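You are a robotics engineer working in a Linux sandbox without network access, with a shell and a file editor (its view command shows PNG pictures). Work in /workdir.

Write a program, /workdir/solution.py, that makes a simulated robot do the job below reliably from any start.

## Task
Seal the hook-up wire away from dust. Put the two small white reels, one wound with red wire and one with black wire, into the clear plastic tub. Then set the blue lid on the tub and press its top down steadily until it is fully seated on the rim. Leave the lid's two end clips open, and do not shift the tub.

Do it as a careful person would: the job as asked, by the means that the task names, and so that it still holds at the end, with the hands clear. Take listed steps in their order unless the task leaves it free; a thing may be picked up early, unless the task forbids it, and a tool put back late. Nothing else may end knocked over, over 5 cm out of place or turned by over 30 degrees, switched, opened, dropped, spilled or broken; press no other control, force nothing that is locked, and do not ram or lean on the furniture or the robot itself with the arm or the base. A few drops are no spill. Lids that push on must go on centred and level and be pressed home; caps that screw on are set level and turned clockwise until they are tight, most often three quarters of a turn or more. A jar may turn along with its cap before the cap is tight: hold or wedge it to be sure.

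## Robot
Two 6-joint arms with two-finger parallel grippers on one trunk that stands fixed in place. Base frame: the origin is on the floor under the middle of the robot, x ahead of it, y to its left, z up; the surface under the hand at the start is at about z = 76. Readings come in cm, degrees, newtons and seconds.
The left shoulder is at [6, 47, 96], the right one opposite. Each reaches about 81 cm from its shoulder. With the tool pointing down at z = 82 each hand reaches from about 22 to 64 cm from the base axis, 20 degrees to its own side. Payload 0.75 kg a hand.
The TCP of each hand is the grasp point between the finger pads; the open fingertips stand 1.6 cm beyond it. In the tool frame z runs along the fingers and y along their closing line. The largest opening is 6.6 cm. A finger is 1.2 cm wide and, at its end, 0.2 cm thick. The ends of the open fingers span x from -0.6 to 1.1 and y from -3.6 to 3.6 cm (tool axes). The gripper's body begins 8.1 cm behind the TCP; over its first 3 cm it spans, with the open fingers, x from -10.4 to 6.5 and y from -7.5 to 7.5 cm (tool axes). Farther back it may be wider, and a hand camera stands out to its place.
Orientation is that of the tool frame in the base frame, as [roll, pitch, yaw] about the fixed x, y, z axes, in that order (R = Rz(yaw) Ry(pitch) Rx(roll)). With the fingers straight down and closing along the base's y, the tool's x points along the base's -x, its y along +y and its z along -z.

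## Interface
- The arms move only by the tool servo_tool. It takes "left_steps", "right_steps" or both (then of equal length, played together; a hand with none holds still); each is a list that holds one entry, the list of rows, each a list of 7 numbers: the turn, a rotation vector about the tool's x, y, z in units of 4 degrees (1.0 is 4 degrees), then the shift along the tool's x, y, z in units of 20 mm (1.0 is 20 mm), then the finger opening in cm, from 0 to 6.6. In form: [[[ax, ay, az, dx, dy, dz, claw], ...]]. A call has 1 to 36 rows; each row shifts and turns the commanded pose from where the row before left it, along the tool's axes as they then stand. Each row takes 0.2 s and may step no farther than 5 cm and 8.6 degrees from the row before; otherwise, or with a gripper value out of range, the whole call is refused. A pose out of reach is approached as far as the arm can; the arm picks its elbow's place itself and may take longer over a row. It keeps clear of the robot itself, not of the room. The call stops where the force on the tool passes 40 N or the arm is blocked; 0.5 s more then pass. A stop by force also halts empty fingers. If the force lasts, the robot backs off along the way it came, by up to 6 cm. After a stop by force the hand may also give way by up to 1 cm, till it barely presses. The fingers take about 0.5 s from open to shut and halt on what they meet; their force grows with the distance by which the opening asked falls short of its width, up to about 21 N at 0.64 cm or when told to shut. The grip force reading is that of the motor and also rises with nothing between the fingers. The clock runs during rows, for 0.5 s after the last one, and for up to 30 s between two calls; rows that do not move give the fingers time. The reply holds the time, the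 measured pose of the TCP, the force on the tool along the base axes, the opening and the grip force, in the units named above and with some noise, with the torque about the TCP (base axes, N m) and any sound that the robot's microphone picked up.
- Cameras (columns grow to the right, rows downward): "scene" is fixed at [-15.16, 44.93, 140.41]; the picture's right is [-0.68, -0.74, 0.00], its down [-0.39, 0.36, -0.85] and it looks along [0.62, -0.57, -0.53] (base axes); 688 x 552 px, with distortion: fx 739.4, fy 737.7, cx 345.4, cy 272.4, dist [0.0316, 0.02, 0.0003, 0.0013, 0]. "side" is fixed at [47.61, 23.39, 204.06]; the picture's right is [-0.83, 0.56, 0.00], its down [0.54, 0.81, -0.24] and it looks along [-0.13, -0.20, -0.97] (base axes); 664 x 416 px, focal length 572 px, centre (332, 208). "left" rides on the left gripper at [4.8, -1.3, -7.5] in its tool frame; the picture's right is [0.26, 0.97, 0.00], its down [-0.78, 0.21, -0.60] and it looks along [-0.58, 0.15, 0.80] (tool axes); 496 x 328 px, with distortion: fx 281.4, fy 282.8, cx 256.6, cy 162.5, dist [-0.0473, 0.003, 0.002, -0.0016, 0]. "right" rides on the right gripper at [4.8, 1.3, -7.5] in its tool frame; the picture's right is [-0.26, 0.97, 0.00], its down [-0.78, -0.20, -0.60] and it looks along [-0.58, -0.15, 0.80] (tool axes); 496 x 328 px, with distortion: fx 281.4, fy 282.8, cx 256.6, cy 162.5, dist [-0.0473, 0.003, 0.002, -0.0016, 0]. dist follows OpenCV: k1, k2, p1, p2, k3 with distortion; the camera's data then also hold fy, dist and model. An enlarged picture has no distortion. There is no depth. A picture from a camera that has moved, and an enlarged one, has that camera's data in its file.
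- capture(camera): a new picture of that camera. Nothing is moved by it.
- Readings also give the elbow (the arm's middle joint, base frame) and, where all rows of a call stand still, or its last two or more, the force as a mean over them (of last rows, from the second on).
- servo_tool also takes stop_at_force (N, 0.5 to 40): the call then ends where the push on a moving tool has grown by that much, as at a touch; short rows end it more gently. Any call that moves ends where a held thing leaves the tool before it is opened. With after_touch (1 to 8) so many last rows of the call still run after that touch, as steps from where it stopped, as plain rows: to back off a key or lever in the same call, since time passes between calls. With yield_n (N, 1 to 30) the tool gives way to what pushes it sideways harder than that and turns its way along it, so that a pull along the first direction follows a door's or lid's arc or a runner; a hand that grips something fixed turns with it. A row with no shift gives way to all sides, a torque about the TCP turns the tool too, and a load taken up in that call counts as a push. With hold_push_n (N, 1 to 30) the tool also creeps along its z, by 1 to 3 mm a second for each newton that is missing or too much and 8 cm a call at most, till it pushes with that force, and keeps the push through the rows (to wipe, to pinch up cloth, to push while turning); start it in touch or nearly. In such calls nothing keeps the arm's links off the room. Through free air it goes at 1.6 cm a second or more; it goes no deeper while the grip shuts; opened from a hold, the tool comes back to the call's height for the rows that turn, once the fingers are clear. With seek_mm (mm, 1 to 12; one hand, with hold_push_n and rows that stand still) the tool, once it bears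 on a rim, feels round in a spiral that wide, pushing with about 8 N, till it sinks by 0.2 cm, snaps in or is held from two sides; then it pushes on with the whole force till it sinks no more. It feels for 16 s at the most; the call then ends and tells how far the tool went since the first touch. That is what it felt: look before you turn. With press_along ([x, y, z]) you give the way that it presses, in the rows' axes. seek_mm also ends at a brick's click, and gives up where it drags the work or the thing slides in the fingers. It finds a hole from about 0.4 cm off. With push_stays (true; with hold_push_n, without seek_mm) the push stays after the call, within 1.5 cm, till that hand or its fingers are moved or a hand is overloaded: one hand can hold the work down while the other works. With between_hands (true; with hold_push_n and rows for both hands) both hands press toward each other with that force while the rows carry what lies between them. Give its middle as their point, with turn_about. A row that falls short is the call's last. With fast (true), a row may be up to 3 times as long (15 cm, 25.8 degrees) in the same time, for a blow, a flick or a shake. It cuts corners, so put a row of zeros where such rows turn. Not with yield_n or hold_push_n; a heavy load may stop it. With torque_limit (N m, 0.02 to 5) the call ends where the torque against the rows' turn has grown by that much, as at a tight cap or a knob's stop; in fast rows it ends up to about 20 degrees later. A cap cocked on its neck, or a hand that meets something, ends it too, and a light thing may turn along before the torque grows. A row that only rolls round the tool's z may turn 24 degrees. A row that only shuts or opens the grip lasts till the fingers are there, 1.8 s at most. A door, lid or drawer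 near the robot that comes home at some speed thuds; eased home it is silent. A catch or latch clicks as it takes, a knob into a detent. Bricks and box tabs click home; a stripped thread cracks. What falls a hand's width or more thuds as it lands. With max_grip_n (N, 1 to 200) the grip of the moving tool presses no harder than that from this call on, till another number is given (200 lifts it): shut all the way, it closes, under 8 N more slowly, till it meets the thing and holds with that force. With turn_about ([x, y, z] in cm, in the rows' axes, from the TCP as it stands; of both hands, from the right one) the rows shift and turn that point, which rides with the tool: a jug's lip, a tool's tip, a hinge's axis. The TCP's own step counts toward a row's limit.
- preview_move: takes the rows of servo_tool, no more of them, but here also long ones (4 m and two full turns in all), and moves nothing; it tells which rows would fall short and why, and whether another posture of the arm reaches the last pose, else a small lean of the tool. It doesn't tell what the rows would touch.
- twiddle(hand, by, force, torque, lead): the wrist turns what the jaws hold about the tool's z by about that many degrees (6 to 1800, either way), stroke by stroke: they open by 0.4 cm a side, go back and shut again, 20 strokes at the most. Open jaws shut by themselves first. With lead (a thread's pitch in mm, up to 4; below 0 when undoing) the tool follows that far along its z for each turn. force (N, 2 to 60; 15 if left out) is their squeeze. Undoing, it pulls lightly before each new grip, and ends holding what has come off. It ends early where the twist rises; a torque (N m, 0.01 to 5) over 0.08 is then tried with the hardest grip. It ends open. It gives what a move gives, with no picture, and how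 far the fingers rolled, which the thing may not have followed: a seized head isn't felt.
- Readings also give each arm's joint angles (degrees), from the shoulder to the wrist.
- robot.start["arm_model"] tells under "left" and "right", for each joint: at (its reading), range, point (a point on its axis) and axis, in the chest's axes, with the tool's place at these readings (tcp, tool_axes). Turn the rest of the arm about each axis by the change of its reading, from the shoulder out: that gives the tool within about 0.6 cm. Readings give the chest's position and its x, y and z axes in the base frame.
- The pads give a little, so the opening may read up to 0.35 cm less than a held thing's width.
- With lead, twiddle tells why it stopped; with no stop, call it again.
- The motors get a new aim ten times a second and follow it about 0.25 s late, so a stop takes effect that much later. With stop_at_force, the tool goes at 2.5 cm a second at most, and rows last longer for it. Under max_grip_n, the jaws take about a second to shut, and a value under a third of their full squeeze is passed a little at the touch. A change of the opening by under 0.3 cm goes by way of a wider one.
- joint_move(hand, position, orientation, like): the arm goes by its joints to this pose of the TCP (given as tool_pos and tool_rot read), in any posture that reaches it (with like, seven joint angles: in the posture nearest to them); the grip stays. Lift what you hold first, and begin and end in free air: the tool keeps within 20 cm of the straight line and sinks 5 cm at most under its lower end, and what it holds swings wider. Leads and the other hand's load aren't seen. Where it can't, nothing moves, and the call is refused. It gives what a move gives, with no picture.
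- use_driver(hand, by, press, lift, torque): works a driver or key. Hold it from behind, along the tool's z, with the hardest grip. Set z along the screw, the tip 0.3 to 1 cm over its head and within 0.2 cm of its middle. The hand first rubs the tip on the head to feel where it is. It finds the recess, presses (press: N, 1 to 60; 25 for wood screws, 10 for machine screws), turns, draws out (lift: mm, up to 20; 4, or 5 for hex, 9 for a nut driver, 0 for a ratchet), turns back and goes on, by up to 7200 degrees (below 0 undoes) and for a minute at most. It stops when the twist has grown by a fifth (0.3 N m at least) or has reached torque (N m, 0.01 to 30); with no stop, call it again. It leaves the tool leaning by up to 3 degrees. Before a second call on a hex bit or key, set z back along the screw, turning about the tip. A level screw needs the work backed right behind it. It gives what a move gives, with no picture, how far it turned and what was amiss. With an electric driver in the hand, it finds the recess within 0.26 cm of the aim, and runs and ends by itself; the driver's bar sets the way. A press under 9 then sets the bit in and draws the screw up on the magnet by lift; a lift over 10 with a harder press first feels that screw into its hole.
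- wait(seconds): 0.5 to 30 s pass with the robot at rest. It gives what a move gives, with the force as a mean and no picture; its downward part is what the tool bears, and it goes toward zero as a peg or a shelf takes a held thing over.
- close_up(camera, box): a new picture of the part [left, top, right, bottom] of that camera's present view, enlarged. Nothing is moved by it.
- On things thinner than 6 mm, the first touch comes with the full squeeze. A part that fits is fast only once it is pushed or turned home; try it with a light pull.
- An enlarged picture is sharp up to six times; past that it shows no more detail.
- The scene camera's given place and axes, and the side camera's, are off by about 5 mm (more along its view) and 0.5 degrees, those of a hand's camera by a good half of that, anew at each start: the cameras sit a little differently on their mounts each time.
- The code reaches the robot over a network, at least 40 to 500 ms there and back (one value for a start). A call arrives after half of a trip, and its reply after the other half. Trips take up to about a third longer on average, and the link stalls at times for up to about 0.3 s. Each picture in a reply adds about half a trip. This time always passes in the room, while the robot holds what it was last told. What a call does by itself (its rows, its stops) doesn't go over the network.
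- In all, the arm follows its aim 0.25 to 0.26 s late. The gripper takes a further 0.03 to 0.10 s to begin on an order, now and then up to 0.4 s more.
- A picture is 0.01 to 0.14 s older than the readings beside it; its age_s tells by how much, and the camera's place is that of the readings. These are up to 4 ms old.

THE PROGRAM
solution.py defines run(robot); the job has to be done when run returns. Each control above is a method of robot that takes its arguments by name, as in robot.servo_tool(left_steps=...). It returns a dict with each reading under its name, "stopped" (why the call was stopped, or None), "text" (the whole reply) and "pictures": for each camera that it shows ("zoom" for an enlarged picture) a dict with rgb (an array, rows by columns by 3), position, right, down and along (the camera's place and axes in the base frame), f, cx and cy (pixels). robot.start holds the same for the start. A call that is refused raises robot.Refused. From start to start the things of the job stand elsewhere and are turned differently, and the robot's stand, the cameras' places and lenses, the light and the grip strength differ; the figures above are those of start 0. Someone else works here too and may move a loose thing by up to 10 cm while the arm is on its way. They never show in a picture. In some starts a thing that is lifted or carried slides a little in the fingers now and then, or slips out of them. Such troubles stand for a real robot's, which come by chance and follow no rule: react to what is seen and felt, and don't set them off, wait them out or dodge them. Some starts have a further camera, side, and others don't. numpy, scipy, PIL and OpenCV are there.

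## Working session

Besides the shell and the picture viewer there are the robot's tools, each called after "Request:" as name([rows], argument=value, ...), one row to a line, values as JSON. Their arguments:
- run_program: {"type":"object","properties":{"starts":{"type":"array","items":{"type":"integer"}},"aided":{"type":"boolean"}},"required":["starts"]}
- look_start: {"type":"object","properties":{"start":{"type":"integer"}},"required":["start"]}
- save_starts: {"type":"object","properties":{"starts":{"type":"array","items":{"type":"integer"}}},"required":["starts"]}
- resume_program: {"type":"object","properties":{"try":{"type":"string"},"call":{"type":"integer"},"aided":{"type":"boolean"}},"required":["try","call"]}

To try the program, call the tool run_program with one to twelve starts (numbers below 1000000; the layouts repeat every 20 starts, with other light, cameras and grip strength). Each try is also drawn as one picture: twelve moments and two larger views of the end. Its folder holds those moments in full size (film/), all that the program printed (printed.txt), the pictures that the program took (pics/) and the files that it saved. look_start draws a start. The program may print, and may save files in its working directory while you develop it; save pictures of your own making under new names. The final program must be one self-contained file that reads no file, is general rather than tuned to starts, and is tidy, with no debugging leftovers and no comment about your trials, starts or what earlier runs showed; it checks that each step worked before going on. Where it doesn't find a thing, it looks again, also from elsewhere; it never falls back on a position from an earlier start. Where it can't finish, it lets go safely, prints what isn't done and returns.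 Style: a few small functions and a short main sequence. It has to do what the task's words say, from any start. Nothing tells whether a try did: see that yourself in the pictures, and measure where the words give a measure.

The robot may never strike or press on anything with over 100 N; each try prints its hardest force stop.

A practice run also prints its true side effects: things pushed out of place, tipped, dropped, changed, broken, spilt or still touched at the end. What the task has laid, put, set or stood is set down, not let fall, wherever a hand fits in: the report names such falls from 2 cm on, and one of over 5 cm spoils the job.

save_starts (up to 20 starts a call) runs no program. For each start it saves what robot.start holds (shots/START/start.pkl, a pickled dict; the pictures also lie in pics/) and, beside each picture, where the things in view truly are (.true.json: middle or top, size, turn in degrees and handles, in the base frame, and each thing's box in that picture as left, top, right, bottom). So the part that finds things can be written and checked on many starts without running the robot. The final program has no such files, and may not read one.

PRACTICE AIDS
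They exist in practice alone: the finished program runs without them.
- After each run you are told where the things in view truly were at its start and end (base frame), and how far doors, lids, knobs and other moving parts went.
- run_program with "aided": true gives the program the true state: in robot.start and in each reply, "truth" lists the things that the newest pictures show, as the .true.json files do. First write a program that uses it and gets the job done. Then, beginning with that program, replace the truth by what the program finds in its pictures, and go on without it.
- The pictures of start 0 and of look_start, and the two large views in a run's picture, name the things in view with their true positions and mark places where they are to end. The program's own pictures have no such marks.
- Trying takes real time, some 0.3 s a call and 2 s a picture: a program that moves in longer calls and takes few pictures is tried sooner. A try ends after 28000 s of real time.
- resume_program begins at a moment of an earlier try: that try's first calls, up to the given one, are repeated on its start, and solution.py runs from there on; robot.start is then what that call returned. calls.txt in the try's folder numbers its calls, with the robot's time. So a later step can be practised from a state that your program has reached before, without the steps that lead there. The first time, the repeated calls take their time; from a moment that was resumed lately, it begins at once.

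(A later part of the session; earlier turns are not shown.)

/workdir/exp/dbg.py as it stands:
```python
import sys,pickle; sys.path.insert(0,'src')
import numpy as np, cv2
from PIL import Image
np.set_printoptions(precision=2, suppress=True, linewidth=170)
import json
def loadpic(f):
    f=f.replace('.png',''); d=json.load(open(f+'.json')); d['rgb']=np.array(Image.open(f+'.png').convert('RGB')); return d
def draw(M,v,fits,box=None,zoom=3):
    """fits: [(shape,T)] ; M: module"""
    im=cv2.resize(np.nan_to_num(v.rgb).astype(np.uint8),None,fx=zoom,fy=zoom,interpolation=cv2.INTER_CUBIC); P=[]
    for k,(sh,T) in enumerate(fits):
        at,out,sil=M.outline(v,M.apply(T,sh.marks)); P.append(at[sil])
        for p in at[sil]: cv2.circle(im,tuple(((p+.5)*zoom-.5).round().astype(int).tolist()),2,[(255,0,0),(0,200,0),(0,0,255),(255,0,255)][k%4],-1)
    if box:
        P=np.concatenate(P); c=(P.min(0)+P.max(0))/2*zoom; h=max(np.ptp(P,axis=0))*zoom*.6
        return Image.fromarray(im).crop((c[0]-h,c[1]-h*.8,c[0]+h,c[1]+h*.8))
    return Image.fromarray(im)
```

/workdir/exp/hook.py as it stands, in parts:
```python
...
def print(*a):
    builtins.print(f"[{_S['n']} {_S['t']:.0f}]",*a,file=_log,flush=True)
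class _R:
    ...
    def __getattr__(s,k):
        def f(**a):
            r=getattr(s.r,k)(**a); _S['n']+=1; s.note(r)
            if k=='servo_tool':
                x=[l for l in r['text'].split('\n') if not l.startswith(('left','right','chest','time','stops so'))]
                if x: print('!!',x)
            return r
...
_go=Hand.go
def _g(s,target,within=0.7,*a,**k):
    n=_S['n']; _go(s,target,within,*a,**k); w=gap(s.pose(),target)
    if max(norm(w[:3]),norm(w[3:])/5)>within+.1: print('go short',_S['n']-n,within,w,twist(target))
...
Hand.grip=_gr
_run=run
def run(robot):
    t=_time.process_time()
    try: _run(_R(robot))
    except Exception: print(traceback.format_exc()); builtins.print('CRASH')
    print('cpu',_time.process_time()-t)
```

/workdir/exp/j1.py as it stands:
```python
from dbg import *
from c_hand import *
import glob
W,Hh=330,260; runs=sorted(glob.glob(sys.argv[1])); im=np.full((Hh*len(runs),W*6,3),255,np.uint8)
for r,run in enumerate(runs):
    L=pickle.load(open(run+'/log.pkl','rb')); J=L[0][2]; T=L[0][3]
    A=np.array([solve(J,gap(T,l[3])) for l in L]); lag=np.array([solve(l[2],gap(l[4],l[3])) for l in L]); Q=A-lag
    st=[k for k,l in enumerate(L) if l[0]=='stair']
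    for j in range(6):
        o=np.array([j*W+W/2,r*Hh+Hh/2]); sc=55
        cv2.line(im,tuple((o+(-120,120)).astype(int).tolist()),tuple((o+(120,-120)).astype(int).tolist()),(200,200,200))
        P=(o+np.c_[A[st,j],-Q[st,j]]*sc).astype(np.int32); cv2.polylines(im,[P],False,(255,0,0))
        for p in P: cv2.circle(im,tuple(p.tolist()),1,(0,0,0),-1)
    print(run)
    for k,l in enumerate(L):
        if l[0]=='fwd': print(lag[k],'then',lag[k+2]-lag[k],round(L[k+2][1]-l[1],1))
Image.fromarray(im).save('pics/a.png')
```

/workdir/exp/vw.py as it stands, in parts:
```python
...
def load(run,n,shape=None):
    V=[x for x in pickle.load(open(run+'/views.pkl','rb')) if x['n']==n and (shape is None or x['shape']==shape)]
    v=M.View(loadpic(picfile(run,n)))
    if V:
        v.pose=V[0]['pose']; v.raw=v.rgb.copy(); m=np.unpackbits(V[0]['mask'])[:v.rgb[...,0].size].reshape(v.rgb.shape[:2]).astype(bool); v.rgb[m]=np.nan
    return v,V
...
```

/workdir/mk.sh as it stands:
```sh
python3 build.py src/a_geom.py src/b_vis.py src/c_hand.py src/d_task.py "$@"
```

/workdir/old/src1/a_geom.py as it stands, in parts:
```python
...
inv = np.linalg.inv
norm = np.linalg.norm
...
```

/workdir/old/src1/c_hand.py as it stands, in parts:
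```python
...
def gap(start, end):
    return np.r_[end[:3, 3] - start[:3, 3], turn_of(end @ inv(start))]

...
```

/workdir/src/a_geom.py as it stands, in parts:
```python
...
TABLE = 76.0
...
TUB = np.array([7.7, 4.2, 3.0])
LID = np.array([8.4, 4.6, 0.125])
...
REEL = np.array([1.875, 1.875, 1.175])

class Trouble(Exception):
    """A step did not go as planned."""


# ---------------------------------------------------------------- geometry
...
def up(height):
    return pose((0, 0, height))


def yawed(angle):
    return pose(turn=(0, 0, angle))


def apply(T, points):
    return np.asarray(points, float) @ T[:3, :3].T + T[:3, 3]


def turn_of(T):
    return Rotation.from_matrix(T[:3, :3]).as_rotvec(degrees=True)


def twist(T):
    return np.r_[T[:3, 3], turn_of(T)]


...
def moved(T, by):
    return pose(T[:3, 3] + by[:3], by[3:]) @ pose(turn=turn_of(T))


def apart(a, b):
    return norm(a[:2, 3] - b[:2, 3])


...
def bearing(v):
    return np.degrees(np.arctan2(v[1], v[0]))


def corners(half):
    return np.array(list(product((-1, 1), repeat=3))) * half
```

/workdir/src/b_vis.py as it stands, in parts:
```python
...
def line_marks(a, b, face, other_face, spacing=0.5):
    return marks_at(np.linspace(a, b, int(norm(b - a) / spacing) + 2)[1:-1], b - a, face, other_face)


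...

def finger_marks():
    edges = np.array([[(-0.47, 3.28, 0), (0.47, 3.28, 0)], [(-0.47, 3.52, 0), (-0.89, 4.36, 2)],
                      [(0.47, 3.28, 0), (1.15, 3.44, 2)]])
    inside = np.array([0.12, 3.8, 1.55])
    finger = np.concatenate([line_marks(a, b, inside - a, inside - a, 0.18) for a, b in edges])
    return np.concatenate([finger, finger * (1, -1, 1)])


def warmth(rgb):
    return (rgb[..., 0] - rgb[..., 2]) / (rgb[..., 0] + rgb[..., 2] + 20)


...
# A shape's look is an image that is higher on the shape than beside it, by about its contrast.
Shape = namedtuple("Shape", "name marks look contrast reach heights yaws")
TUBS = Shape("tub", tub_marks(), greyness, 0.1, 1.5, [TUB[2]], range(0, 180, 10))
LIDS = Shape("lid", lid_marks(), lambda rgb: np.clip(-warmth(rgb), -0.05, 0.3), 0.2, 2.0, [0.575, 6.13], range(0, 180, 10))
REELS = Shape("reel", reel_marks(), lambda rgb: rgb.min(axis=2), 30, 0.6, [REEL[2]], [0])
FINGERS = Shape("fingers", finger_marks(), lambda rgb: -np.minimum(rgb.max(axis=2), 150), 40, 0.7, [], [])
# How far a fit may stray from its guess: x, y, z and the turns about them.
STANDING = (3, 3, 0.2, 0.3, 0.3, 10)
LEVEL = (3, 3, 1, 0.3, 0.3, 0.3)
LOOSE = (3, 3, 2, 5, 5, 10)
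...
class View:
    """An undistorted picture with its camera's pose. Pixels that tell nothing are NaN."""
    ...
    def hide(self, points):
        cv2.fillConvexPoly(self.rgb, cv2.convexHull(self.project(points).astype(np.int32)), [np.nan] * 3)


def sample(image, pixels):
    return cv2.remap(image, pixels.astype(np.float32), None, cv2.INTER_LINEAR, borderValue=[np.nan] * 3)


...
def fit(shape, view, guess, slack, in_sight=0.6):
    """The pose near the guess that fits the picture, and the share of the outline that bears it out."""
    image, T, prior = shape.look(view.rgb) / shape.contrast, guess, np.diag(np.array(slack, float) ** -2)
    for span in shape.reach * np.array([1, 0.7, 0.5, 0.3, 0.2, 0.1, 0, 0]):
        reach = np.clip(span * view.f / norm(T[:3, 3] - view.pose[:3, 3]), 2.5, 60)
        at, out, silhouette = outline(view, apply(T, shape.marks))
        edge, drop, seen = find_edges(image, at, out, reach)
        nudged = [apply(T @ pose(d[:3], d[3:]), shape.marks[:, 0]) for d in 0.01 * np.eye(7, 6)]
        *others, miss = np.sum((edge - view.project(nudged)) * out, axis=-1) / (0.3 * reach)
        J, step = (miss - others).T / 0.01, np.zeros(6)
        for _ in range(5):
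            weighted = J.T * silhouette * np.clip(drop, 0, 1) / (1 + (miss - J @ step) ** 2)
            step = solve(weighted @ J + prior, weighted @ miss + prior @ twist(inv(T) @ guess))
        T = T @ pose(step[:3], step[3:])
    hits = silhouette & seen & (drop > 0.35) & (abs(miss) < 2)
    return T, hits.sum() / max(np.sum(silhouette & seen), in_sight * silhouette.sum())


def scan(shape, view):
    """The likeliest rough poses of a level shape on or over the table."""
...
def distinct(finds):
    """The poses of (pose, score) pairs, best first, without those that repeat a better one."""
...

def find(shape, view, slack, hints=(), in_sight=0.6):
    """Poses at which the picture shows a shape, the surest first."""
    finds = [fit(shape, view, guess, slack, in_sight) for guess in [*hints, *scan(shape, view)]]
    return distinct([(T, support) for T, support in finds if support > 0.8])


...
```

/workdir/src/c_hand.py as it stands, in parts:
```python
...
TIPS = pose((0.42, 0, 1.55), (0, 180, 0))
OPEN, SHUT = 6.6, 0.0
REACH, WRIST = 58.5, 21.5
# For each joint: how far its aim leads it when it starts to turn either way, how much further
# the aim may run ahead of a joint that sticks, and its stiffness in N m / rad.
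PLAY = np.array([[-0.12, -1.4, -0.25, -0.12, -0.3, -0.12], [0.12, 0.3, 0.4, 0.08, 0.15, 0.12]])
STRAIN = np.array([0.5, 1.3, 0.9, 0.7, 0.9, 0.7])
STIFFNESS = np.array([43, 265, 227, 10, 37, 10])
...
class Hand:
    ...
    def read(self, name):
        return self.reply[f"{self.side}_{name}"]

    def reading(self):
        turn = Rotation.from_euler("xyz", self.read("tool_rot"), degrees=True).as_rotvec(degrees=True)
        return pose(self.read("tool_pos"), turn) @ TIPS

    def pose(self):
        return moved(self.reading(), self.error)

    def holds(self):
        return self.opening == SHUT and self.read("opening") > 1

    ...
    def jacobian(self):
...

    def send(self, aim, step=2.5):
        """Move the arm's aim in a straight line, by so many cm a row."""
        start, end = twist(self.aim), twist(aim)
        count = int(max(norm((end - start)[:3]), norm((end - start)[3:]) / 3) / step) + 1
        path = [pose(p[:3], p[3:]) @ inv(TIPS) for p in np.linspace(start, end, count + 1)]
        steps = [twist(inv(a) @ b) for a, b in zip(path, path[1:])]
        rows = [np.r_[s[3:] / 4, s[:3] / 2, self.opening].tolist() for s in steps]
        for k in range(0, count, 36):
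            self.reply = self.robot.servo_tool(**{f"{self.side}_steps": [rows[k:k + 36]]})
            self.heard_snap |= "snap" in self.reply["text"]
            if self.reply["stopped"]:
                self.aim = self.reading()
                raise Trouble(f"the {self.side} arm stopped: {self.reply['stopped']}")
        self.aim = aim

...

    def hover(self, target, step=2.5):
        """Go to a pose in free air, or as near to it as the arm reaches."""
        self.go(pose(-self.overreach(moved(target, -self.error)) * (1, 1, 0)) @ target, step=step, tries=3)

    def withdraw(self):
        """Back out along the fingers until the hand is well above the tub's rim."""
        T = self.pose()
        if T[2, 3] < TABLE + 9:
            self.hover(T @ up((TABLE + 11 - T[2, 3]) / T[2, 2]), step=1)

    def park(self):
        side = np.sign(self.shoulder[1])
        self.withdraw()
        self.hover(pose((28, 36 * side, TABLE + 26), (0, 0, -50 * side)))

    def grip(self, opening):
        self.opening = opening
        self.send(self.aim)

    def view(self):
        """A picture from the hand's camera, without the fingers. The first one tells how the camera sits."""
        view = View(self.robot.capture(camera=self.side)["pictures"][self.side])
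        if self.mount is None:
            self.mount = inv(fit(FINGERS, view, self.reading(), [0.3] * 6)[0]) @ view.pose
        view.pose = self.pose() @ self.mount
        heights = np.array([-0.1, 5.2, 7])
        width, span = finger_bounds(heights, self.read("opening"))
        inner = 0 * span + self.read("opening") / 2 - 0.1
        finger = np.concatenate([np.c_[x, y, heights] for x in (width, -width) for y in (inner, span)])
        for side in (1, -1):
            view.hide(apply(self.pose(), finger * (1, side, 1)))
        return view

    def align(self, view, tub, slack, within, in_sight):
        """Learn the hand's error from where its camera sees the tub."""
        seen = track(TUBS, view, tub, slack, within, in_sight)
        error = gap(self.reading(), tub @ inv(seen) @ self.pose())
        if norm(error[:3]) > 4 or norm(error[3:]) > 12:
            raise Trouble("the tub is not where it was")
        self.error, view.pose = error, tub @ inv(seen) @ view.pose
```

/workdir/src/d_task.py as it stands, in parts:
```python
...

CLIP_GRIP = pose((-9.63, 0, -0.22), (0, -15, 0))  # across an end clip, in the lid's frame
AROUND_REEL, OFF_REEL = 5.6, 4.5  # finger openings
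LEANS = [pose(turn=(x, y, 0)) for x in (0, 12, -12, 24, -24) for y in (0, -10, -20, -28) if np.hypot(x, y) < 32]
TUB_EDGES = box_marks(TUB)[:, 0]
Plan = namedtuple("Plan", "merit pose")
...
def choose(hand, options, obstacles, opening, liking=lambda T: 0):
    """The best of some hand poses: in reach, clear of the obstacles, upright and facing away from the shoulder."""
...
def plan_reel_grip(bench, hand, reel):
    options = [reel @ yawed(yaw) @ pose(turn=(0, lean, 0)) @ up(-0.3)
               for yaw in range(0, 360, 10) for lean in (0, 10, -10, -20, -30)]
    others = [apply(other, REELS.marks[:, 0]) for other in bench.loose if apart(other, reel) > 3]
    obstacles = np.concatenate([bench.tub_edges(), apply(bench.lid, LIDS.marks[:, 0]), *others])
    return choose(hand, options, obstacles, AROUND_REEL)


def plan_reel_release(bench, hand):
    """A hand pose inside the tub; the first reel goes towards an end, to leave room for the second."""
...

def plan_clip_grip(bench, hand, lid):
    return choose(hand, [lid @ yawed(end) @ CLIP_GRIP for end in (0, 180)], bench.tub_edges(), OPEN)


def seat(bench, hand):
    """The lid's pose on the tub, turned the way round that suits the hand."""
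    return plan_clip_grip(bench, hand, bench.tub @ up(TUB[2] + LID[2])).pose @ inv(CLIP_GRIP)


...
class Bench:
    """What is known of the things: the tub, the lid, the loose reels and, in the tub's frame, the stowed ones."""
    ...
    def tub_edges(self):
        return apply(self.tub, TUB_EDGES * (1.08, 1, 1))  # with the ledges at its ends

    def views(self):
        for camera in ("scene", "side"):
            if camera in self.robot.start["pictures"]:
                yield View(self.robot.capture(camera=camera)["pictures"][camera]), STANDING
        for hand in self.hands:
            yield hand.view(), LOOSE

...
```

```bash
cd /workdir && python3 exp/j1.py 'runs/011_*'
```

```text
runs/011_start0
[ 0.08  0.35  0.87  0.19 -0.43  0.12] then [-0.05 -0.11  0.06  0.04 -0.16 -0.05] 2.2
[0.17 0.4  0.49 0.04 0.18 0.31] then [ 0.02 -0.12 -0.06 -0.15 -0.14  0.01] 2.0
[-0.    0.44  0.31  0.24  0.45  0.16] then [ 0.02 -0.19 -0.03 -0.28 -0.3   0.08] 2.1
[ 0.31  0.45  0.28 -0.13  0.26  0.64] then [-0.04 -0.07 -0.08 -0.03  0.01 -0.01] 2.1
[-0.14 -1.86 -0.31 -0.07 -0.17 -0.13] then [-0.03  0.09  0.02  0.14  0.09 -0.11] 2.1
[-0.21 -2.35  0.34  0.01 -0.78 -0.27] then [ 0.02  0.37 -0.15  0.04  0.62  0.08] 2.2
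runs/011_start16
[ 0.2   0.39  0.64  0.02 -0.2   0.52] then [-0.   -0.02 -0.2  -0.05 -0.05 -0.04] 1.7
[ 0.26  0.49  0.37 -0.15 -0.01  0.3 ] then [-0.11 -0.2   0.1   0.02 -0.25 -0.1 ] 1.7
[ 0.18  0.4   0.67  0.11 -0.2   0.17] then [ 0.   -0.01 -0.12 -0.04 -0.01  0.04] 1.7
[ 0.16  0.41  0.65  0.19 -0.02  0.31] then [-0.06 -0.09 -0.01  0.04 -0.12 -0.06] 1.7
[ 0.01 -1.96 -0.42 -0.26 -0.33  0.13] then [-0.01  0.05  0.23  0.06 -0.13 -0.07] 1.7
[-0.   -1.77 -0.29 -0.25 -0.29  0.17] then [-0.    0.1   0.01  0.04  0.03 -0.03] 1.8
runs/011_start3
[ 0.26  0.58  0.49 -0.13  0.03  0.45] then [-0.03 -0.08  0.   -0.03 -0.06  0.  ] 1.7
[ 0.16  0.47  0.63 -0.07 -0.1   0.13] then [ 0.   -0.04 -0.06 -0.04 -0.05  0.03] 1.7
[0.11 0.56 0.43 0.22 0.08 0.16] then [-0.08 -0.04 -0.07 -0.02 -0.02 -0.06] 1.7
[0.08 0.53 0.08 0.1  0.14 0.05] then [ 0.03 -0.05 -0.01 -0.15 -0.26  0.01] 1.6
[-0.18 -2.37  0.17 -0.   -0.7  -0.41] then [ 0.02  0.15 -0.03 -0.02  0.1   0.02] 1.6
[-0.09 -2.33  0.32 -0.09 -0.48 -0.1 ] then [ 0.08  0.27 -0.13 -0.08  0.28  0.2 ] 1.7
```

View /workdir/pics/a.png

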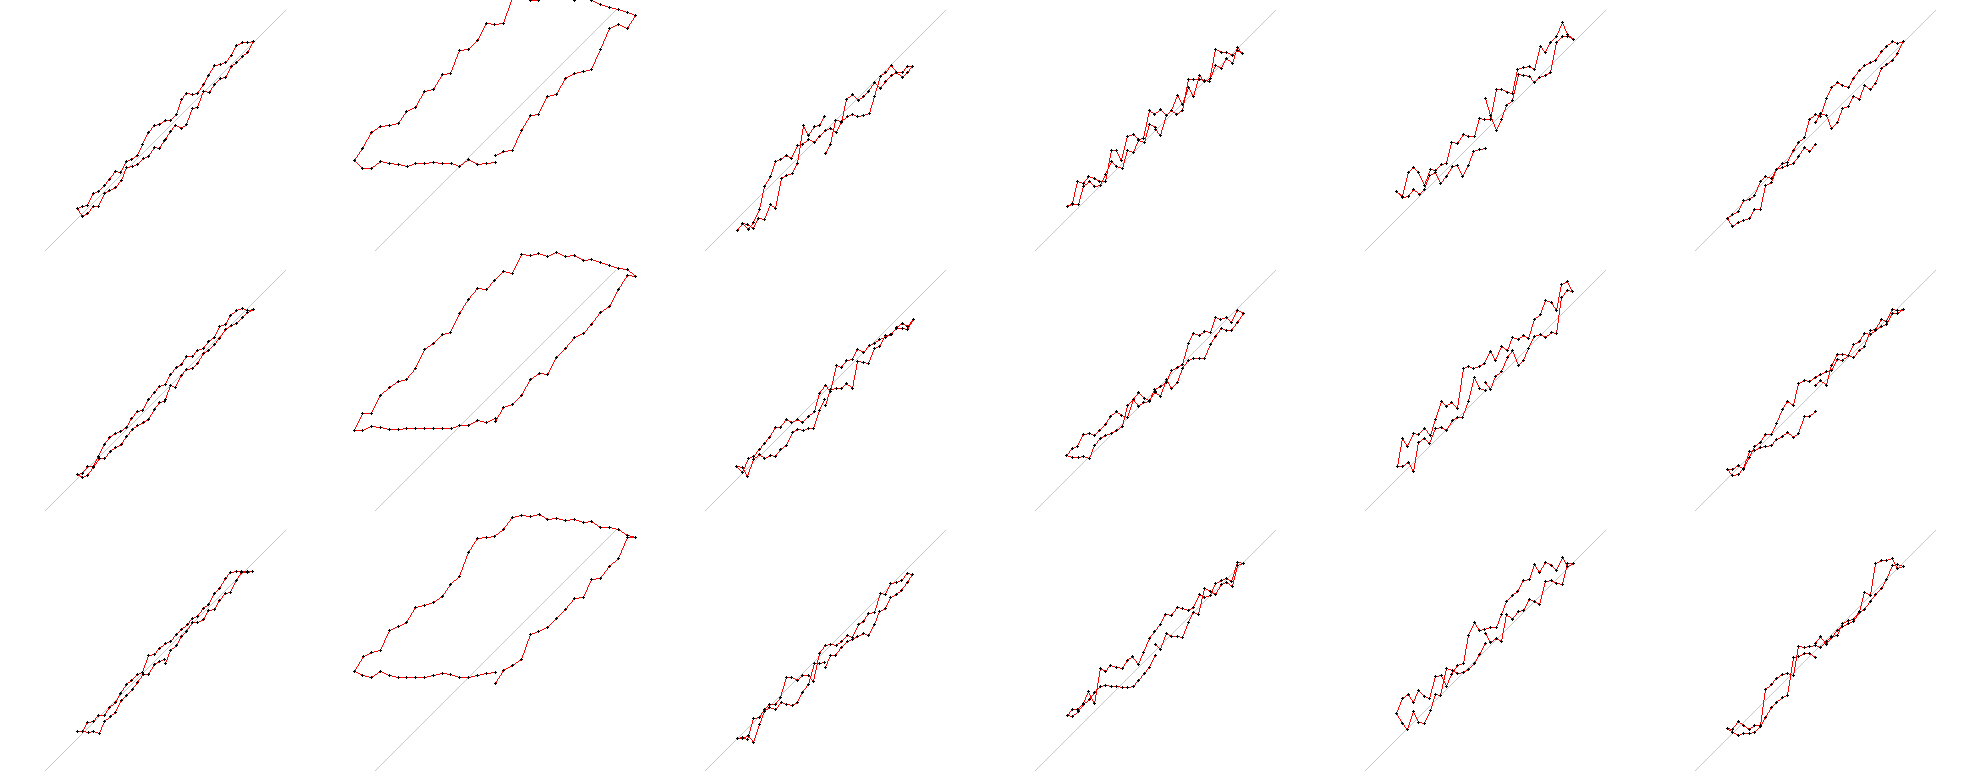

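```bash
cd /workdir && cat > exp/j2.py <<'EOF'
from dbg import *
from c_hand import *
import glob
for run in sorted(glob.glob('runs/011_*')):
    L=pickle.load(open(run+'/log.pkl','rb')); J=L[0][2]; T=L[0][3]
    q=np.array([l[5] for l in L])[:,[0,1,3,4,5,6]]
    lag=np.array([solve(l[2],gap(l[4],l[3])) for l in L])
    if run.endswith('0'):
        for j in range(6): print(j,' '.join(f'{x*10:.0f}' for x in np.diff(q[:66,j])))
    d=np.array([gap(a[4],b[4]) for a,b in zip(L,L[1:]) if b[0]=='wait']); print('wait moves sd',d.std(0))
    x=lag[22:49]-lag[22:49].mean(0); print('sd',x.std(0),'ac1',(x[1:]*x[:-1]).mean(0)/x.var(0),'ac3',(x[3:]*x[:-3]).mean(0)/x.var(0)); print('mean down',lag[24:49].mean(0),'up',np.r_[lag[5:17],lag[55:66]].mean(0), lag[38:49,1].mean(), lag[4:17,1].mean())
EOF
python3 exp/j2.py
```

```text
0 0 1 1 0 0 3 1 2 0 1 2 0 2 0 2 0 2 0 0 -1 -1 -1 -1 0 -2 -1 -2 0 0 -1 -3 -1 0 -1 0 -1 -2 -2 -1 0 -2 0 -2 0 -2 0 -2 -1 0 -1 0 1 0 2 1 1 1 2 1 0 1 0 2 1 1
1 0 0 2 2 4 1 3 0 4 2 0 0 4 5 0 0 3 0 1 0 0 0 -1 0 0 0 0 -1 0 0 -1 -4 0 -1 -3 -1 -1 -3 -1 -2 -1 -2 -1 -1 -1 0 0 -3 -2 -1 0 0 0 -1 0 0 0 0 0 0 0 0 0 0 0
2 0 3 3 1 0 -1 0 0 1 1 4 2 0 -3 0 0 0 1 -1 0 1 0 0 -1 0 0 -1 0 0 -3 -1 0 0 -1 0 -1 0 -1 -2 0 0 -1 -3 -3 -3 -2 -3 0 0 0 0 1 1 1 2 0 5 1 1 1 6 0 0 0 2
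3 1 0 3 0 3 -1 3 -2 4 0 -1 4 -1 3 -2 4 -1 0 0 0 -1 0 -5 -1 0 0 0 -5 -1 0 0 0 0 0 -4 0 0 0 -5 2 0 -4 -1 0 0 0 0 -3 -1 0 0 4 0 0 -1 2 2 0 -1 3 0 3 -2 3 0
4 0 -4 -2 2 3 1 3 1 -1 1 0 -1 2 6 -1 0 0 1 3 -3 -1 -2 0 -3 0 -1 0 -2 -1 0 0 -5 0 0 -4 0 0 -1 0 -4 0 -1 0 -2 1 0 1 -4 0 -1 0 1 0 0 4 0 -2 1 1 0 0 1 3 1 -1
5 0 0 0 -1 0 3 0 2 0 1 1 0 2 0 2 1 2 0 0 -1 -1 -1 0 0 -1 -1 -2 0 0 0 -3 -2 0 0 -5 -1 -1 -2 0 -1 -2 0 0 -3 0 -1 -2 -1 -1 0 0 0 0 2 1 4 1 2 0 1 0 1 2 0 1
wait moves sd [0.07 0.03 0.1  0.15 0.25 0.02]
sd [0.07 0.42 0.19 0.18 0.16 0.17] ac1 [0.44 0.81 0.74 0.19 0.23 0.83] ac3 [-0.27  0.48  0.07 -0.06 -0.04  0.67]
mean down [-0.14 -1.83  0.   -0.19 -0.3  -0.12] up [ 0.12  0.14  0.14 -0.04  0.02  0.17] -1.9721928104685207 0.4404764559474192
wait moves sd [0.04 0.03 0.07 0.08 0.1  0.03]
sd [0.07 0.4  0.12 0.17 0.16 0.14] ac1 [0.58 0.82 0.49 0.73 0.21 0.68] ac3 [ 0.1   0.49  0.15  0.5  -0.15  0.46]
mean down [-0.09 -1.82 -0.05 -0.17 -0.43 -0.1 ] up [ 0.11  0.19  0.25  0.07 -0.05  0.12] -1.9134901749112787 0.5150552337064838
wait moves sd [0.04 0.02 0.07 0.11 0.15 0.02]
sd [0.07 0.49 0.12 0.16 0.17 0.19] ac1 [0.51 0.86 0.28 0.5  0.49 0.39] ac3 [ 0.1   0.56 -0.07  0.24  0.11 -0.13]
mean down [-0.05 -1.94  0.08 -0.3  -0.39 -0.01] up [ 0.11  0.11  0.29  0.06 -0.04  0.09] -2.120678088711904 0.5254952714275806
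```

```bash
cd /workdir
python3 - <<'EOF'
s=open('src/b_vis.py').read()
a=s.index('def finger_marks'); b=s.index('def warmth')
s=s[:a]+'''def finger_corners(height, opening=OPEN):
    """The corners of a finger at a height over its tip: inner back and front, then outer back and front."""
    inner, outer = np.array([(0.47, -0.02, 0), (0.47, 0.22, 0)]) + height * np.array([(0.34, 0.08, 1), (0.21, 0.42, 1)])
    return np.array([inner * (-1, 1, 1), inner, outer * (-1, 1, 1), outer]) + (0, opening / 2, 0)


def finger_marks():
    tip, above = finger_corners(0), finger_corners(2)
    edges, inside = [(tip[0], tip[1]), (tip[1], above[1]), (tip[2], above[2])], above.mean(axis=0)
    finger = np.concatenate([line_marks(a, b, inside - a, inside - a, 0.18) for a, b in edges])
    return np.concatenate([finger, finger * (1, -1, 1)])


'''+s[b:]
s=s.replace('''    hits = silhouette & seen & (drop > 0.35) & (abs(miss) < 2)
    return T, hits.sum() / max(np.sum(silhouette & seen), in_sight * silhouette.sum())''','''    glare = sample(view.rgb, (at + 3 * out)[None])[0].min(axis=1) > 215
    seen &= silhouette & ~glare
    return T, np.sum(seen & (drop > 0.35) & (abs(miss) < 2)) / max(seen.sum(), in_sight * silhouette.sum())''')
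a=s.index('def find(shape')
s=s[:a]+'''def find(shape, view, slack, hints=(), in_sight=0.5, sure=0.8):
    """Poses at which the picture shows a shape, the surest first."""
    finds = [fit(shape, view, guess, slack, in_sight) for guess in [*hints, *scan(shape, view)]]
    return distinct([(T, support) for T, support in finds if support > sure])


def track(shape, view, last, slack, within, in_sight=0.5):
    """The pose of a thing that should be within so many cm of where it last was."""
    for T in find(shape, view, slack, [last], in_sight, 0.7)[:shape.count]:
        if apart(T, last) < within:
            return T if T[:, 0] @ last[:, 0] > 0 else T @ yawed(180)
    raise Trouble(f"the {shape.name} is not where it was")

'''
s=s.replace('"name marks look','"name count marks look').replace('"tub", tub','"tub", 1, tub').replace('"lid", lid','"lid", 1, lid').replace('"reel", reel','"reel", 2, reel').replace('"fingers", f','"fingers", 1, f')
open('src/b_vis.py','w').write(s)
s=open('src/a_geom.py').read()
s=s.replace('\n\n\nclass Trouble','\nOPEN, AROUND_REEL, OFF_REEL, SHUT = 6.6, 5.6, 4.5, 0.0  # finger openings\n\n\nclass Trouble')
open('src/a_geom.py','w').write(s)

s=open('src/c_hand.py').read()
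s=s.replace('OPEN, SHUT = 6.6, 0.0\n','')
s=s.replace('[[-0.12, -1.4, -0.25, -0.12, -0.3, -0.12], [0.12, 0.3, 0.4, 0.08, 0.15, 0.12]]','[[-0.1, -1.7, -0.15, -0.2, -0.35, -0.1], [0.1, 0.45, 0.35, 0.05, 0.05, 0.15]]')
s=s.replace('[0.5, 1.3, 0.9, 0.7, 0.9, 0.7]','[0.4, 1.0, 0.6, 0.5, 0.6, 0.5]')
a=s.index('    def send('); b=s.index('    def hover(')
s=s[:a]+'''    def send(self, *aims, step=2.5):
        """Move the arm's aim in straight lines through some poses, by so many cm a row."""
        path = [twist(self.aim)]
        for end in map(twist, aims):
            way = end - path[-1]
            path += list(np.linspace(path[-1], end, int(max(norm(way[:3]), norm(way[3:]) / 3) / step) + 2)[1:])
        tools = [pose(p[:3], p[3:]) @ inv(TIPS) for p in path]
        steps = [twist(inv(a) @ b) for a, b in zip(tools, tools[1:])]
        rows = [np.r_[s[3:] / 4, s[:3] / 2, self.opening].tolist() for s in steps]
        for k in range(0, len(rows), 36):
            self.reply = self.robot.servo_tool(**{f"{self.side}_steps": [rows[k:k + 36]]})
            self.heard_snap |= "snap" in self.reply["text"]
            if self.reply["stopped"]:
                self.aim = self.reading()
                raise Trouble(self.reply["stopped"])
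        self.aim = aims[-1]

    def go(self, target, within=0.7, step=2.5, tries=3):
        """Bring the hand to a pose, leading each joint by as much as its friction takes."""
        target = moved(target, -self.error)
        for k in range(tries):
            now, J = self.reading(), self.jacobian()
            way = gap(now, target)
            distance = max(norm(way[:3]), norm(way[3:]) / 5)
            if distance < within:
                return
            need, lag = solve(J, way), solve(J, gap(now, self.aim))
            least = np.where(need > 0.2, PLAY[1], PLAY[0] - STRAIN)
            most = np.where(need < -0.2, PLAY[0], PLAY[1] + STRAIN)
            lag -= 0.4 * (lag - np.clip(lag, *PLAY))
            lead = J @ np.clip(lag, least, most)
            self.send(moved(now, lead), moved(target, lead), step=min(step, 0.5 + distance / 3))
        if norm(gap(self.reading(), target)[:3]) > within + 1:
            raise Trouble(f"the {self.side} hand did not get where it was sent")

'''+s[b:]
s=s.replace(', step=step, tries=3)',', step=step)')
a=s.index('        heights = np.array'); b=s.index('        for side in (1, -1):\n            view.hide')
s=s[:a]+'''        finger = np.concatenate([finger_corners(height, self.read("opening")) for height in (0, 6)])
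'''+s[b:]
open('src/c_hand.py','w').write(s)

s=open('src/d_task.py').read()
s=s.replace('AROUND_REEL, OFF_REEL = 5.6, 4.5  # finger openings\n','').replace('(-9.63, 0, -0.22)','(-9.63, 0, -0.26)')
a=s.index('    def views(self)')
s=s[:a]+'''    def park(self):
        for hand in self.hands:
            hand.park()

    def views(self):
        """Pictures from ever more places, each with the slack that its camera's pose calls for."""
        for camera in ("scene", "side"):
            if camera in self.robot.start["pictures"]:
                yield View(self.robot.capture(camera=camera)["pictures"][camera]), STANDING
        for hand in self.hands:
            yield hand.view(), LOOSE

    def search(self, shape, known=()):
        found = []
        for view, slack in self.views():
            found += find(shape, view, slack, in_sight=0.4) or (find(shape, view, LOOSE) if shape is LIDS else [])
            things = distinct([(T, 0) for T in [*found, *known]])
            if len(things) >= shape.count:
                return things[:shape.count]
        raise Trouble(f"cannot find the {shape.name}")

    def find_tub(self):
        self.park()
        self.tub = standing(self.search(TUBS)[0], TUB)

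    def survey(self):
        self.find_tub()
        self.lid = self.search(LIDS)[0]
        reels = [standing(T, REEL) for T in self.search(REELS, [self.tub @ T for T in self.stowed])]
        self.loose = [T for T in reels if not is_in(T, self.tub)]
        self.stowed = [inv(self.tub) @ T for T in reels if is_in(T, self.tub)]


def standing(T, half):
    return pose((*T[:2, 3], TABLE + half[2]), (0, 0, bearing(T[:, 0])))


def is_in(reel, tub):
    return np.all(abs((inv(tub) @ reel)[:2, 3]) < TUB[:2])


# ---------------------------------------------------------------- the steps

def inspect(bench, hand, height=7, yaws=(0, 180)):
    """Look at the tub from beside and above it, and align the hand with it."""
    if hand.opening != OPEN:
        hand.grip(OPEN)
    hand.hover(up(height) @ plan_clip_grip(bench, hand, bench.tub @ SEAT, yaws).pose)
    view = hand.view()
    hand.align(view, bench.tub, LOOSE, 6, 0.3)
    return view


def see_stowed(bench, hand):
    seen = [inv(bench.tub) @ T for T in find(REELS, inspect(bench, hand), STANDING) if is_in(T, bench.tub)]
    bench.stowed = distinct([(T, 0) for T in seen + bench.stowed])


def pick_up(bench, hand, shape, thing, plan, slack, opening):
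    """Close in on a thing, looking at it on the way, and lift it. Returns the hand's pose in its frame."""
    for _ in range(4):
        grip = inv(thing) @ plan(bench, hand, thing).pose
        hand.hover(thing @ grip @ pose((-2, 0, 11)))
        before, thing = thing, track(shape, hand.view(), thing, slack, 5)
        if apart(thing @ grip, before @ grip) < 1.2:
            break
    hand.opening = opening
    hand.hover(thing @ grip @ up(8))
    hand.go(thing @ grip @ up(3.5), 0.4, step=1)
    thing = track(shape, hand.view(), thing, slack, 1.5)
    for height in (1.8, 0.6, 0):
        hand.go(thing @ grip @ up(height), 0.2, tries=2)
    hand.taken_from = hand.pose()
    hand.grip(SHUT)
    hand.withdraw()
    if not hand.holds():
        raise Trouble(f"the {shape.name} is not in the hand")
    return grip


def put_down(hand, target, opening):
    hand.hover(target @ up(9), step=1.5)
    for height in (6, 3, 1.2, 0):
        hand.go(target @ up(height), 0.3, step=0.7, tries=2)
    hand.grip(opening)
    hand.withdraw()


def stow_reel(bench):
    def ease(job):
        return min(plan_reel_grip(bench, *job).merit, releases[job[0]])

    releases = {hand: plan_reel_release(bench, hand).merit for hand in bench.hands}
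    hand, reel = min((max(product(bench.hands, [reel]), key=ease) for reel in bench.loose), key=ease)
    print('JOB', hand.side, twist(reel), ease((hand, reel)), releases.values())
    if ease((hand, reel)) < max(releases.values()) - 0.5 and apart(reel, bench.lid) > 4:
        hand = max(bench.hands, key=lambda hand: plan_reel_grip(bench, hand, reel).merit)
        if releases[hand] < max(releases.values()) - 0.5:
            inspect(bench, hand)
            pick_up(bench, hand, REELS, reel, plan_reel_grip, LEVEL, AROUND_REEL)
            put_down(hand, plan_reel_grip(bench, hand, up(1.2) @ standing(bench.lid, REEL)).pose, AROUND_REEL)
            return
    see_stowed(bench, hand)
    release = plan_reel_release(bench, hand).pose
    grip = pick_up(bench, hand, REELS, reel, plan_reel_grip, LEVEL, AROUND_REEL)
    hand.hover(pose(bench.tub[:3, 3], turn_of(release)) @ pose((-5, 0, 10.5)), step=1.5)
    view = hand.view()
    grip = inv(track(REELS, view, hand.pose() @ inv(grip), LOOSE, 2)) @ hand.pose()
    view.hide(apply(hand.pose() @ inv(grip), corners(REEL)))
    hand.align(view, bench.tub, LEVEL, 3, 0.25)
    reel = release @ inv(grip)
    lowest = reel[2, 3] - REEL[2] * reel[2, 2] - REEL[0] * norm(reel[:2, 2])
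    put_down(hand, up(TABLE + 0.5 - lowest) @ release, OFF_REEL)
    bench.stowed.append(inv(bench.tub) @ standing(reel, REEL))
    see_stowed(bench, hand)


def lid_is_home(bench, hand):
    view = inspect(bench, hand, 3, (55, 125, -55, -125))
    bench.lid = track(LIDS, view, bench.lid, LOOSE, 5)
    off = apply(inv(bench.tub @ SEAT) @ bench.lid, corners(LID * (1, 1, 0)))
    print('HOME', (abs(off) - LID * (1, 1, 0))[::2].T.ravel())
    return np.all(abs(off) < LID + (0.35, 0.35, 0.2))


def set_lid(bench, hand):
    if apart(bench.lid, bench.tub) > 8:
        inspect(bench, hand, 3)
    pick_up(bench, hand, LIDS, bench.lid, plan_clip_grip, LOOSE, OPEN)
    home, grip = seat(bench, hand), CLIP_GRIP
    hand.hover(home @ up(6) @ grip, step=1.2)
    for height in (3, 1.6):
        hand.go(home @ up(height) @ grip, 0.3, step=0.7)
        view = hand.view()
        hand.align(view, bench.tub, LEVEL, 1.5, 0.15)
        grip = inv(track(LIDS, view, hand.pose() @ inv(grip), LOOSE, 3, 0.4)) @ hand.pose()
    for shift, height, slant in ((-0.45, 1.5, 1), (-0.45, 0.55, 1), (0.05, 0.55, 1), (0.12, 0.15, 0)):
        hand.go(home @ pose((shift, shift, height), (2.5 * slant, 4 * slant, 0)) @ grip, 0.15, step=0.25, tries=2 if height > 1 else 1)
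        print('LID', twist(inv(home) @ hand.pose() @ inv(grip)))
    hand.grip(OPEN)
    bench.lid = home
    hand.withdraw()


def press_lid(bench, hand):
    top = seat(bench, hand) @ up(0.6)
    top = pose(top[:3, 3], (0, 0, bearing(hand.pose()[:, 0])))
    start = choose(hand, [top @ lean for lean in LEANS], bench.tub_edges(), SHUT).pose
    hand.grip(SHUT)
    hand.hover(start @ up(4))
    hand.go(start @ up(1.2), 0.3, step=0.7)
    hand.go(start, 0.3, step=0.5, tries=1)
    J, rest = hand.jacobian(), hand.aim
    per_newton = -J @ np.degrees(np.degrees(J[2]) / 100 / STIFFNESS)
    for force in (6, 12, 18, 23, 28, 32):
        hand.send(moved(rest, force * per_newton), step=0.2)
        print('PRESS', force, hand.read('wrist_force'), twist(inv(top) @ hand.pose())[:3], hand.heard_snap)
        if hand.heard_snap and force > 20:
            break
    bench.robot.wait(seconds=3)
    hand.send(moved(rest, -22 * per_newton), step=0.4)
    hand.withdraw()


def run(robot):
    bench = Bench(robot)
    for _ in range(10):
        try:
            for hand in bench.hands:
                if hand.holds():
                    hand.withdraw()
                    put_down(hand, up(0.3) @ hand.taken_from, AROUND_REEL)
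            bench.survey()
            if bench.loose:
                stow_reel(bench)
                continue
            hand = max(bench.hands, key=lambda hand: sum(plan_clip_grip(bench, hand, T).merit for T in (bench.lid, bench.tub @ SEAT)))
            if apart(bench.lid, bench.tub) > 8 or not lid_is_home(bench, hand):
                if hand.heard_snap:
                    break
                set_lid(bench, hand)
                if not lid_is_home(bench, hand):
                    raise Trouble("the lid lies askew")
            press_lid(bench, hand)
            if lid_is_home(bench, hand) and hand.heard_snap:
                hand.park()
                print("done")
                return
        except Trouble as trouble:
            print("TROUBLE", trouble)
    print("not done")
'''
s=s.replace('''def plan_clip_grip(bench, hand, lid):
    return choose(hand, [lid @ yawed(end) @ CLIP_GRIP for end in (0, 180)]''','''def plan_clip_grip(bench, hand, lid, yaws=(0, 180)):
    return choose(hand, [lid @ yawed(yaw) @ CLIP_GRIP for yaw in yaws]''').replace('bench.tub @ up(TUB[2] + LID[2])','bench.tub @ SEAT').replace('TUB_EDGES = ','SEAT = up(TUB[2] + LID[2])  # the seated lid, in the tub\'s frame\nTUB_EDGES = ',1)
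open('src/d_task.py','w').write(s)

s=open('exp/hook.py').read()
s=s.replace("if x: print('!!',x)","if x: print('!!',x,r.get(next(iter(a))[:-6]+'_wrist_force'))")
s=s.replace("_run=run\n","""_send=Hand.send; _L=[]
def _sd(s,*a,**k):
    try: _send(s,*a,**k)
    finally: _L.append((_S['n'],s.side,s.jacobian(),s.aim,s.reading(),s.pose(),s.read('wrist_force'),s.read('opening'),_S.get('target')))
Hand.send=_sd
_run=run
""").replace("n=_S['n']; _go(s,target,within,*a,**k);","n=_S['n']; _S['target']=target; _go(s,target,within,*a,**k); _S['target']=None;").replace("    print('cpu'","    pickle.dump(_L,open('moves.pkl','wb')); print('cpu'")
open('exp/hook.py','w').write(s)
EOF
cat > lg.sh <<'EOF'
for r in "$@"; do echo "== $r"; grep -E "${PAT:-TROUBLE|JOB|HOME|LID|PRESS|done|true spares|!!|Error|File|cpu}" $r/log.txt | sed -E 's/ +/ /g; s/np.float64//g; s/([0-9]\.[0-9]{2})[0-9]+/\1/g; s/; the commanded pose is now the measured one//; s/\(the readings are from after the stop\)//' | cut -c1-150; done
EOF
sh mk.sh exp/hook.py
```

```text
(no output)
```

Request:
run_program(starts=[0,2,8], aided=true)

```text
start 0: the program ran to its end; ended at 18 s after 9 calls; force stops 0; side effects: none; picture: runs/012_start0/film.png
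truly, at the start (base frame, cm): red wire reel middle [45.7, -16.0, 77.2], turned -177.0 degrees; spares tub middle [46.2, 3.7, 79.0], turned -75.0 degrees; black wire reel middle [47.9, 18.9, 77.2], turned -9.0 degrees; right lid clip middle [32.0, -4.5, 76.7], turned to 99.9 degrees (shut 0.0, open 100.0); tub lid middle [32.0, 5.0, 76.3], turned -90.0 degrees; left lid clip middle [32.0, 14.5, 76.7], turned to 99.9 degrees (shut 0.0, open 100.0); sponge middle [57.5, 2.5, 76.9]; transmitter bind button middle [62.4, 15.7, 80.2], slid to -0.0 (shut 0.0, open 0.2); steel parts dish middle [62.5, -34.0, 78.1], turned -90.0 degrees; red arming switch middle [63.6, 27.9, 81.4], turned to -22.0 degrees (shut -22.0, open 22.0); green power board middle [70.0, 0.0, 76.2], turned -84.0 degrees
truly, at the end (base frame, cm): red wire reel middle [45.7, -16.0, 77.2], turned -177.0 degrees; spares tub middle [46.2, 3.7, 79.0], turned -75.0 degrees; black wire reel middle [47.9, 18.9, 77.2], turned -9.0 degrees; sponge middle [57.5, 2.5, 76.9]; right lid clip middle [32.0, -4.5, 76.7], turned to 99.9 degrees (shut 0.0, open 100.0); tub lid middle [32.0, 5.0, 76.3], turned -90.0 degrees; green power board middle [70.0, 0.0, 76.2], turned -84.0 degrees; transmitter bind button middle [62.4, 15.7, 80.2], slid to -0.0 (shut 0.0, open 0.2); left lid clip middle [32.0, 14.5, 76.7], turned to 99.9 degrees (shut 0.0, open 100.0); yaw stick middle [68.1, 15.9, 82.3], turned to 0.0 degrees (shut -26.0, open 26.0); soldering iron middle [78.8, -15.5, 80.4], turned -90.0 degrees; fourth propeller nut middle [55.5, 42.8, 86.9], turned -90.0 degrees; steel parts dish middle [62.5, -34.0, 78.1], turned -90.0 degrees; fourth motor middle [55.5, 42.8, 83.4], turned to 0.0 degrees (shut 0.0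, open 360.0); radio transmitter middle [71.9, 20.4, 78.3], turned -98.0 degrees; iron stand middle [80.0, -15.5, 78.6], turned -90.0 degrees
truly, parts that move: right lid clip turns from 0 (shut) to 100 (open) degrees: 99.9 at the start, 99.9 to 99.9 on the way, 99.9 at the end; left lid clip turns from 0 (shut) to 100 (open) degrees: 99.9 at the start, 99.9 to 99.9 on the way, 99.9 at the end; transmitter bind button slides from 0 (shut) to 2 (open) mm: -0 at the start, -0 to -0 on the way, -0 at the end; red arming switch turns from -22 (shut) to 22 (open) degrees: -22 at the start, -22 to -22 on the way, -22 at the end; yaw stick turns from -26 (shut) to 26 (open) degrees: 0 at the start, 0 to 0 on the way, 0 at the end; fourth motor turns from 0 (shut) to 360 (open) degrees: 0 at the start, 0 to 0 on the way, 0 at the end
CRASH

start 2: the program ran to its end; ended at 17 s after 9 calls; force stops 0; side effects: none; picture: runs/012_start2/film.png
truly, at the start (base frame, cm): red wire reel middle [45.7, -17.8, 77.2], turned -17.0 degrees; spares tub middle [46.5, 7.6, 79.0], turned -179.0 degrees; black wire reel middle [30.3, 19.8, 77.2], turned 77.0 degrees; left lid clip middle [32.0, 9.5, 76.7], turned to 99.9 degrees (shut 0.0, open 100.0); right lid clip middle [32.0, -9.5, 76.7], turned to 99.9 degrees (shut 0.0, open 100.0); tub lid middle [32.0, 0.0, 76.3], turned -90.0 degrees; transmitter bind button middle [62.4, 10.7, 80.2], slid to -0.0 (shut 0.0, open 0.2); fourth motor middle [55.5, 37.8, 83.4], turned to 0.0 degrees (shut 0.0, open 360.0); red arming switch middle [63.6, 22.9, 81.4], turned to -22.0 degrees (shut -22.0, open 22.0); sponge middle [57.5, -2.5, 76.9]; yaw stick middle [68.1, 10.9, 82.3], turned to 0.0 degrees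 (shut -26.0, open 26.0); transmitter power switch middle [68.3, 16.0, 81.4], turned to -22.0 degrees (shut -22.0, open 22.0); throttle stick middle [68.1, 21.0, 81.9], turned to -26.0 degrees (shut -26.0, open 26.0); radio transmitter middle [71.9, 15.5, 78.3], turned -98.0 degrees
truly, at the end (base frame, cm): red wire reel middle [45.7, -17.8, 77.2], turned -17.0 degrees; spares tub middle [46.5, 7.6, 79.0], turned -179.0 degrees; black wire reel middle [30.3, 19.8, 77.2], turned 77.0 degrees; left lid clip middle [32.0, 9.5, 76.7], turned to 99.9 degrees (shut 0.0, open 100.0); tub lid middle [32.0, 0.0, 76.3], turned -90.0 degrees; right lid clip middle [32.0, -9.5, 76.7], turned to 99.9 degrees (shut 0.0, open 100.0); sponge middle [57.5, -2.5, 76.9]; transmitter bind button middle [62.4, 10.7, 80.2], slid to -0.0 (shut 0.0, open 0.2); yaw stick middle [68.1, 10.9, 82.3], turned to 0.0 degrees (shut -26.0, open 26.0); fourth motor middle [55.5, 37.8, 83.4], turned to 0.0 degrees (shut 0.0, open 360.0); red arming switch middle [63.6, 22.9, 81.4], turned to -22.0 degrees (shut -22.0, open 22.0); transmitter power switch middle [68.3, 16.0, 81.4], turned to -22.0 degrees (shut -22.0, open 22.0); radio transmitter middle [71.9, 15.5, 78.3], turned -98.0 degrees; throttle stick middle [68.1, 21.0, 81.9], turned to -26.0 degrees (shut -26.0, open 26.0); green power board middle [70.0, -5.0, 76.2], turned -84.0 degrees; radio module middle [61.9, 54.5, 84.4], turned -40.0 degrees
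truly, parts that move: left lid clip turns from 0 (shut) to 100 (open) degrees: 99.9 at the start, 99.9 to 99.9 on the way, 99.9 at the end; right lid clip turns from 0 (shut) to 100 (open) degrees: 99.9 at the start, 99.9 to 99.9 on the way, 99.9 at the end; transmitter bind button slides from 0 (shut) to 2 (open) mm: -0 at the start, -0 to -0 on the way, -0 at the end; fourth motor turns from 0 (shut) to 360 (open) degrees: 0 at the start, 0 to 0 on the way, 0 at the end; red arming switch turns from -22 (shut) to 22 (open) degrees: -22 at the start, -22 to -22 on the way, -22 at the end; yaw stick turns from -26 (shut) to 26 (open) degrees: 0 at the start, 0 to 0 on the way, 0 at the end; transmitter power switch turns from -22 (shut) to 22 (open) degrees: -22 at the start, -22 to -22 on the way, -22 at the end; throttle stick turns from -26 (shut) to 26 (open) degrees: -26 at the start, -26 to -26 on the way, -26 at the end
CRASH

start 8: the program ran to its end; ended at 12 s after 7 calls; force stops 0; side effects: none; picture: runs/012_start8/film.png
truly, at the start (base frame, cm): red wire reel middle [68.3, 44.4, 77.2], turned -48.0 degrees; spares tub middle [61.3, 59.5, 79.0], turned 134.0 degrees; black wire reel middle [45.3, 76.2, 77.2], turned 83.0 degrees; tub lid middle [47.4, 54.4, 76.3], turned -45.0 degrees; left lid clip middle [40.7, 61.2, 76.7], turned to 99.9 degrees (shut 0.0, open 100.0); right lid clip middle [54.1, 47.7, 76.7], turned to 99.9 degrees (shut 0.0, open 100.0)
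truly, at the end (base frame, cm): red wire reel middle [68.3, 44.4, 77.2], turned -48.0 degrees; spares tub middle [61.3, 59.5, 79.0], turned 134.0 degrees; black wire reel middle [45.3, 76.2, 77.2], turned 83.0 degrees; tub lid middle [47.4, 54.4, 76.3], turned -45.0 degrees; left lid clip middle [40.7, 61.2, 76.7], turned to 99.9 degrees (shut 0.0, open 100.0); sponge middle [67.2, 70.7, 76.9]; transmitter bind button middle [61.3, 83.5, 80.2], slid to -0.0 (shut 0.0, open 0.2); right lid clip middle [54.1, 47.7, 76.7], turned to 99.9 degrees (shut 0.0, open 100.0); yaw stick middle [65.2, 87.7, 82.3], turned to 0.0 degrees (shut -26.0, open 26.0); red arming switch middle [53.6, 93.0, 81.4], turned to -22.0 degrees (shut -22.0, open 22.0); radio transmitter middle [64.7, 93.6, 78.3], turned -53.0 degrees; throttle stick middle [58.0, 94.8, 81.9], turned to -26.0 degrees (shut -26.0, open 26.0); green power board middle [77.8, 77.8, 76.2], turned -39.0 degrees; fourth propeller nut middle [37.3, 97.8, 86.9], turned -45.0 degrees; fourth motor middle [37.3, 97.8, 83.4], turned to 0.0 degrees (shut 0.0, open 360.0); solder spool middle [82.1, 91.3, 77.4], turned -45.0 degrees
truly, parts that move: left lid clip turns from 0 (shut) to 100 (open) degrees: 99.9 at the start, 99.9 to 99.9 on the way, 99.9 at the end; right lid clip turns from 0 (shut) to 100 (open) degrees: 99.9 at the start, 99.9 to 99.9 on the way, 99.9 at the end; transmitter bind button slides from 0 (shut) to 2 (open) mm: -0 at the start, -0 to -0 on the way, -0 at the end; yaw stick turns from -26 (shut) to 26 (open) degrees: 0 at the start, 0 to 0 on the way, 0 at the end; transmitter power switch turns from -22 (shut) to 22 (open) degrees: -22 at the start, -22 to -22 on the way, -22 at the end;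 red arming switch turns from -22 (shut) to 22 (open) degrees: -22 at the start, -22 to -22 on the way, -22 at the end; throttle stick turns from -26 (shut) to 26 (open) degrees: -26 at the start, -26 to -26 on the way, -26 at the end; fourth motor turns from 0 (shut) to 360 (open) degrees: 0 at the start, 0 to 0 on the way, 0 at the end
CRASH
```

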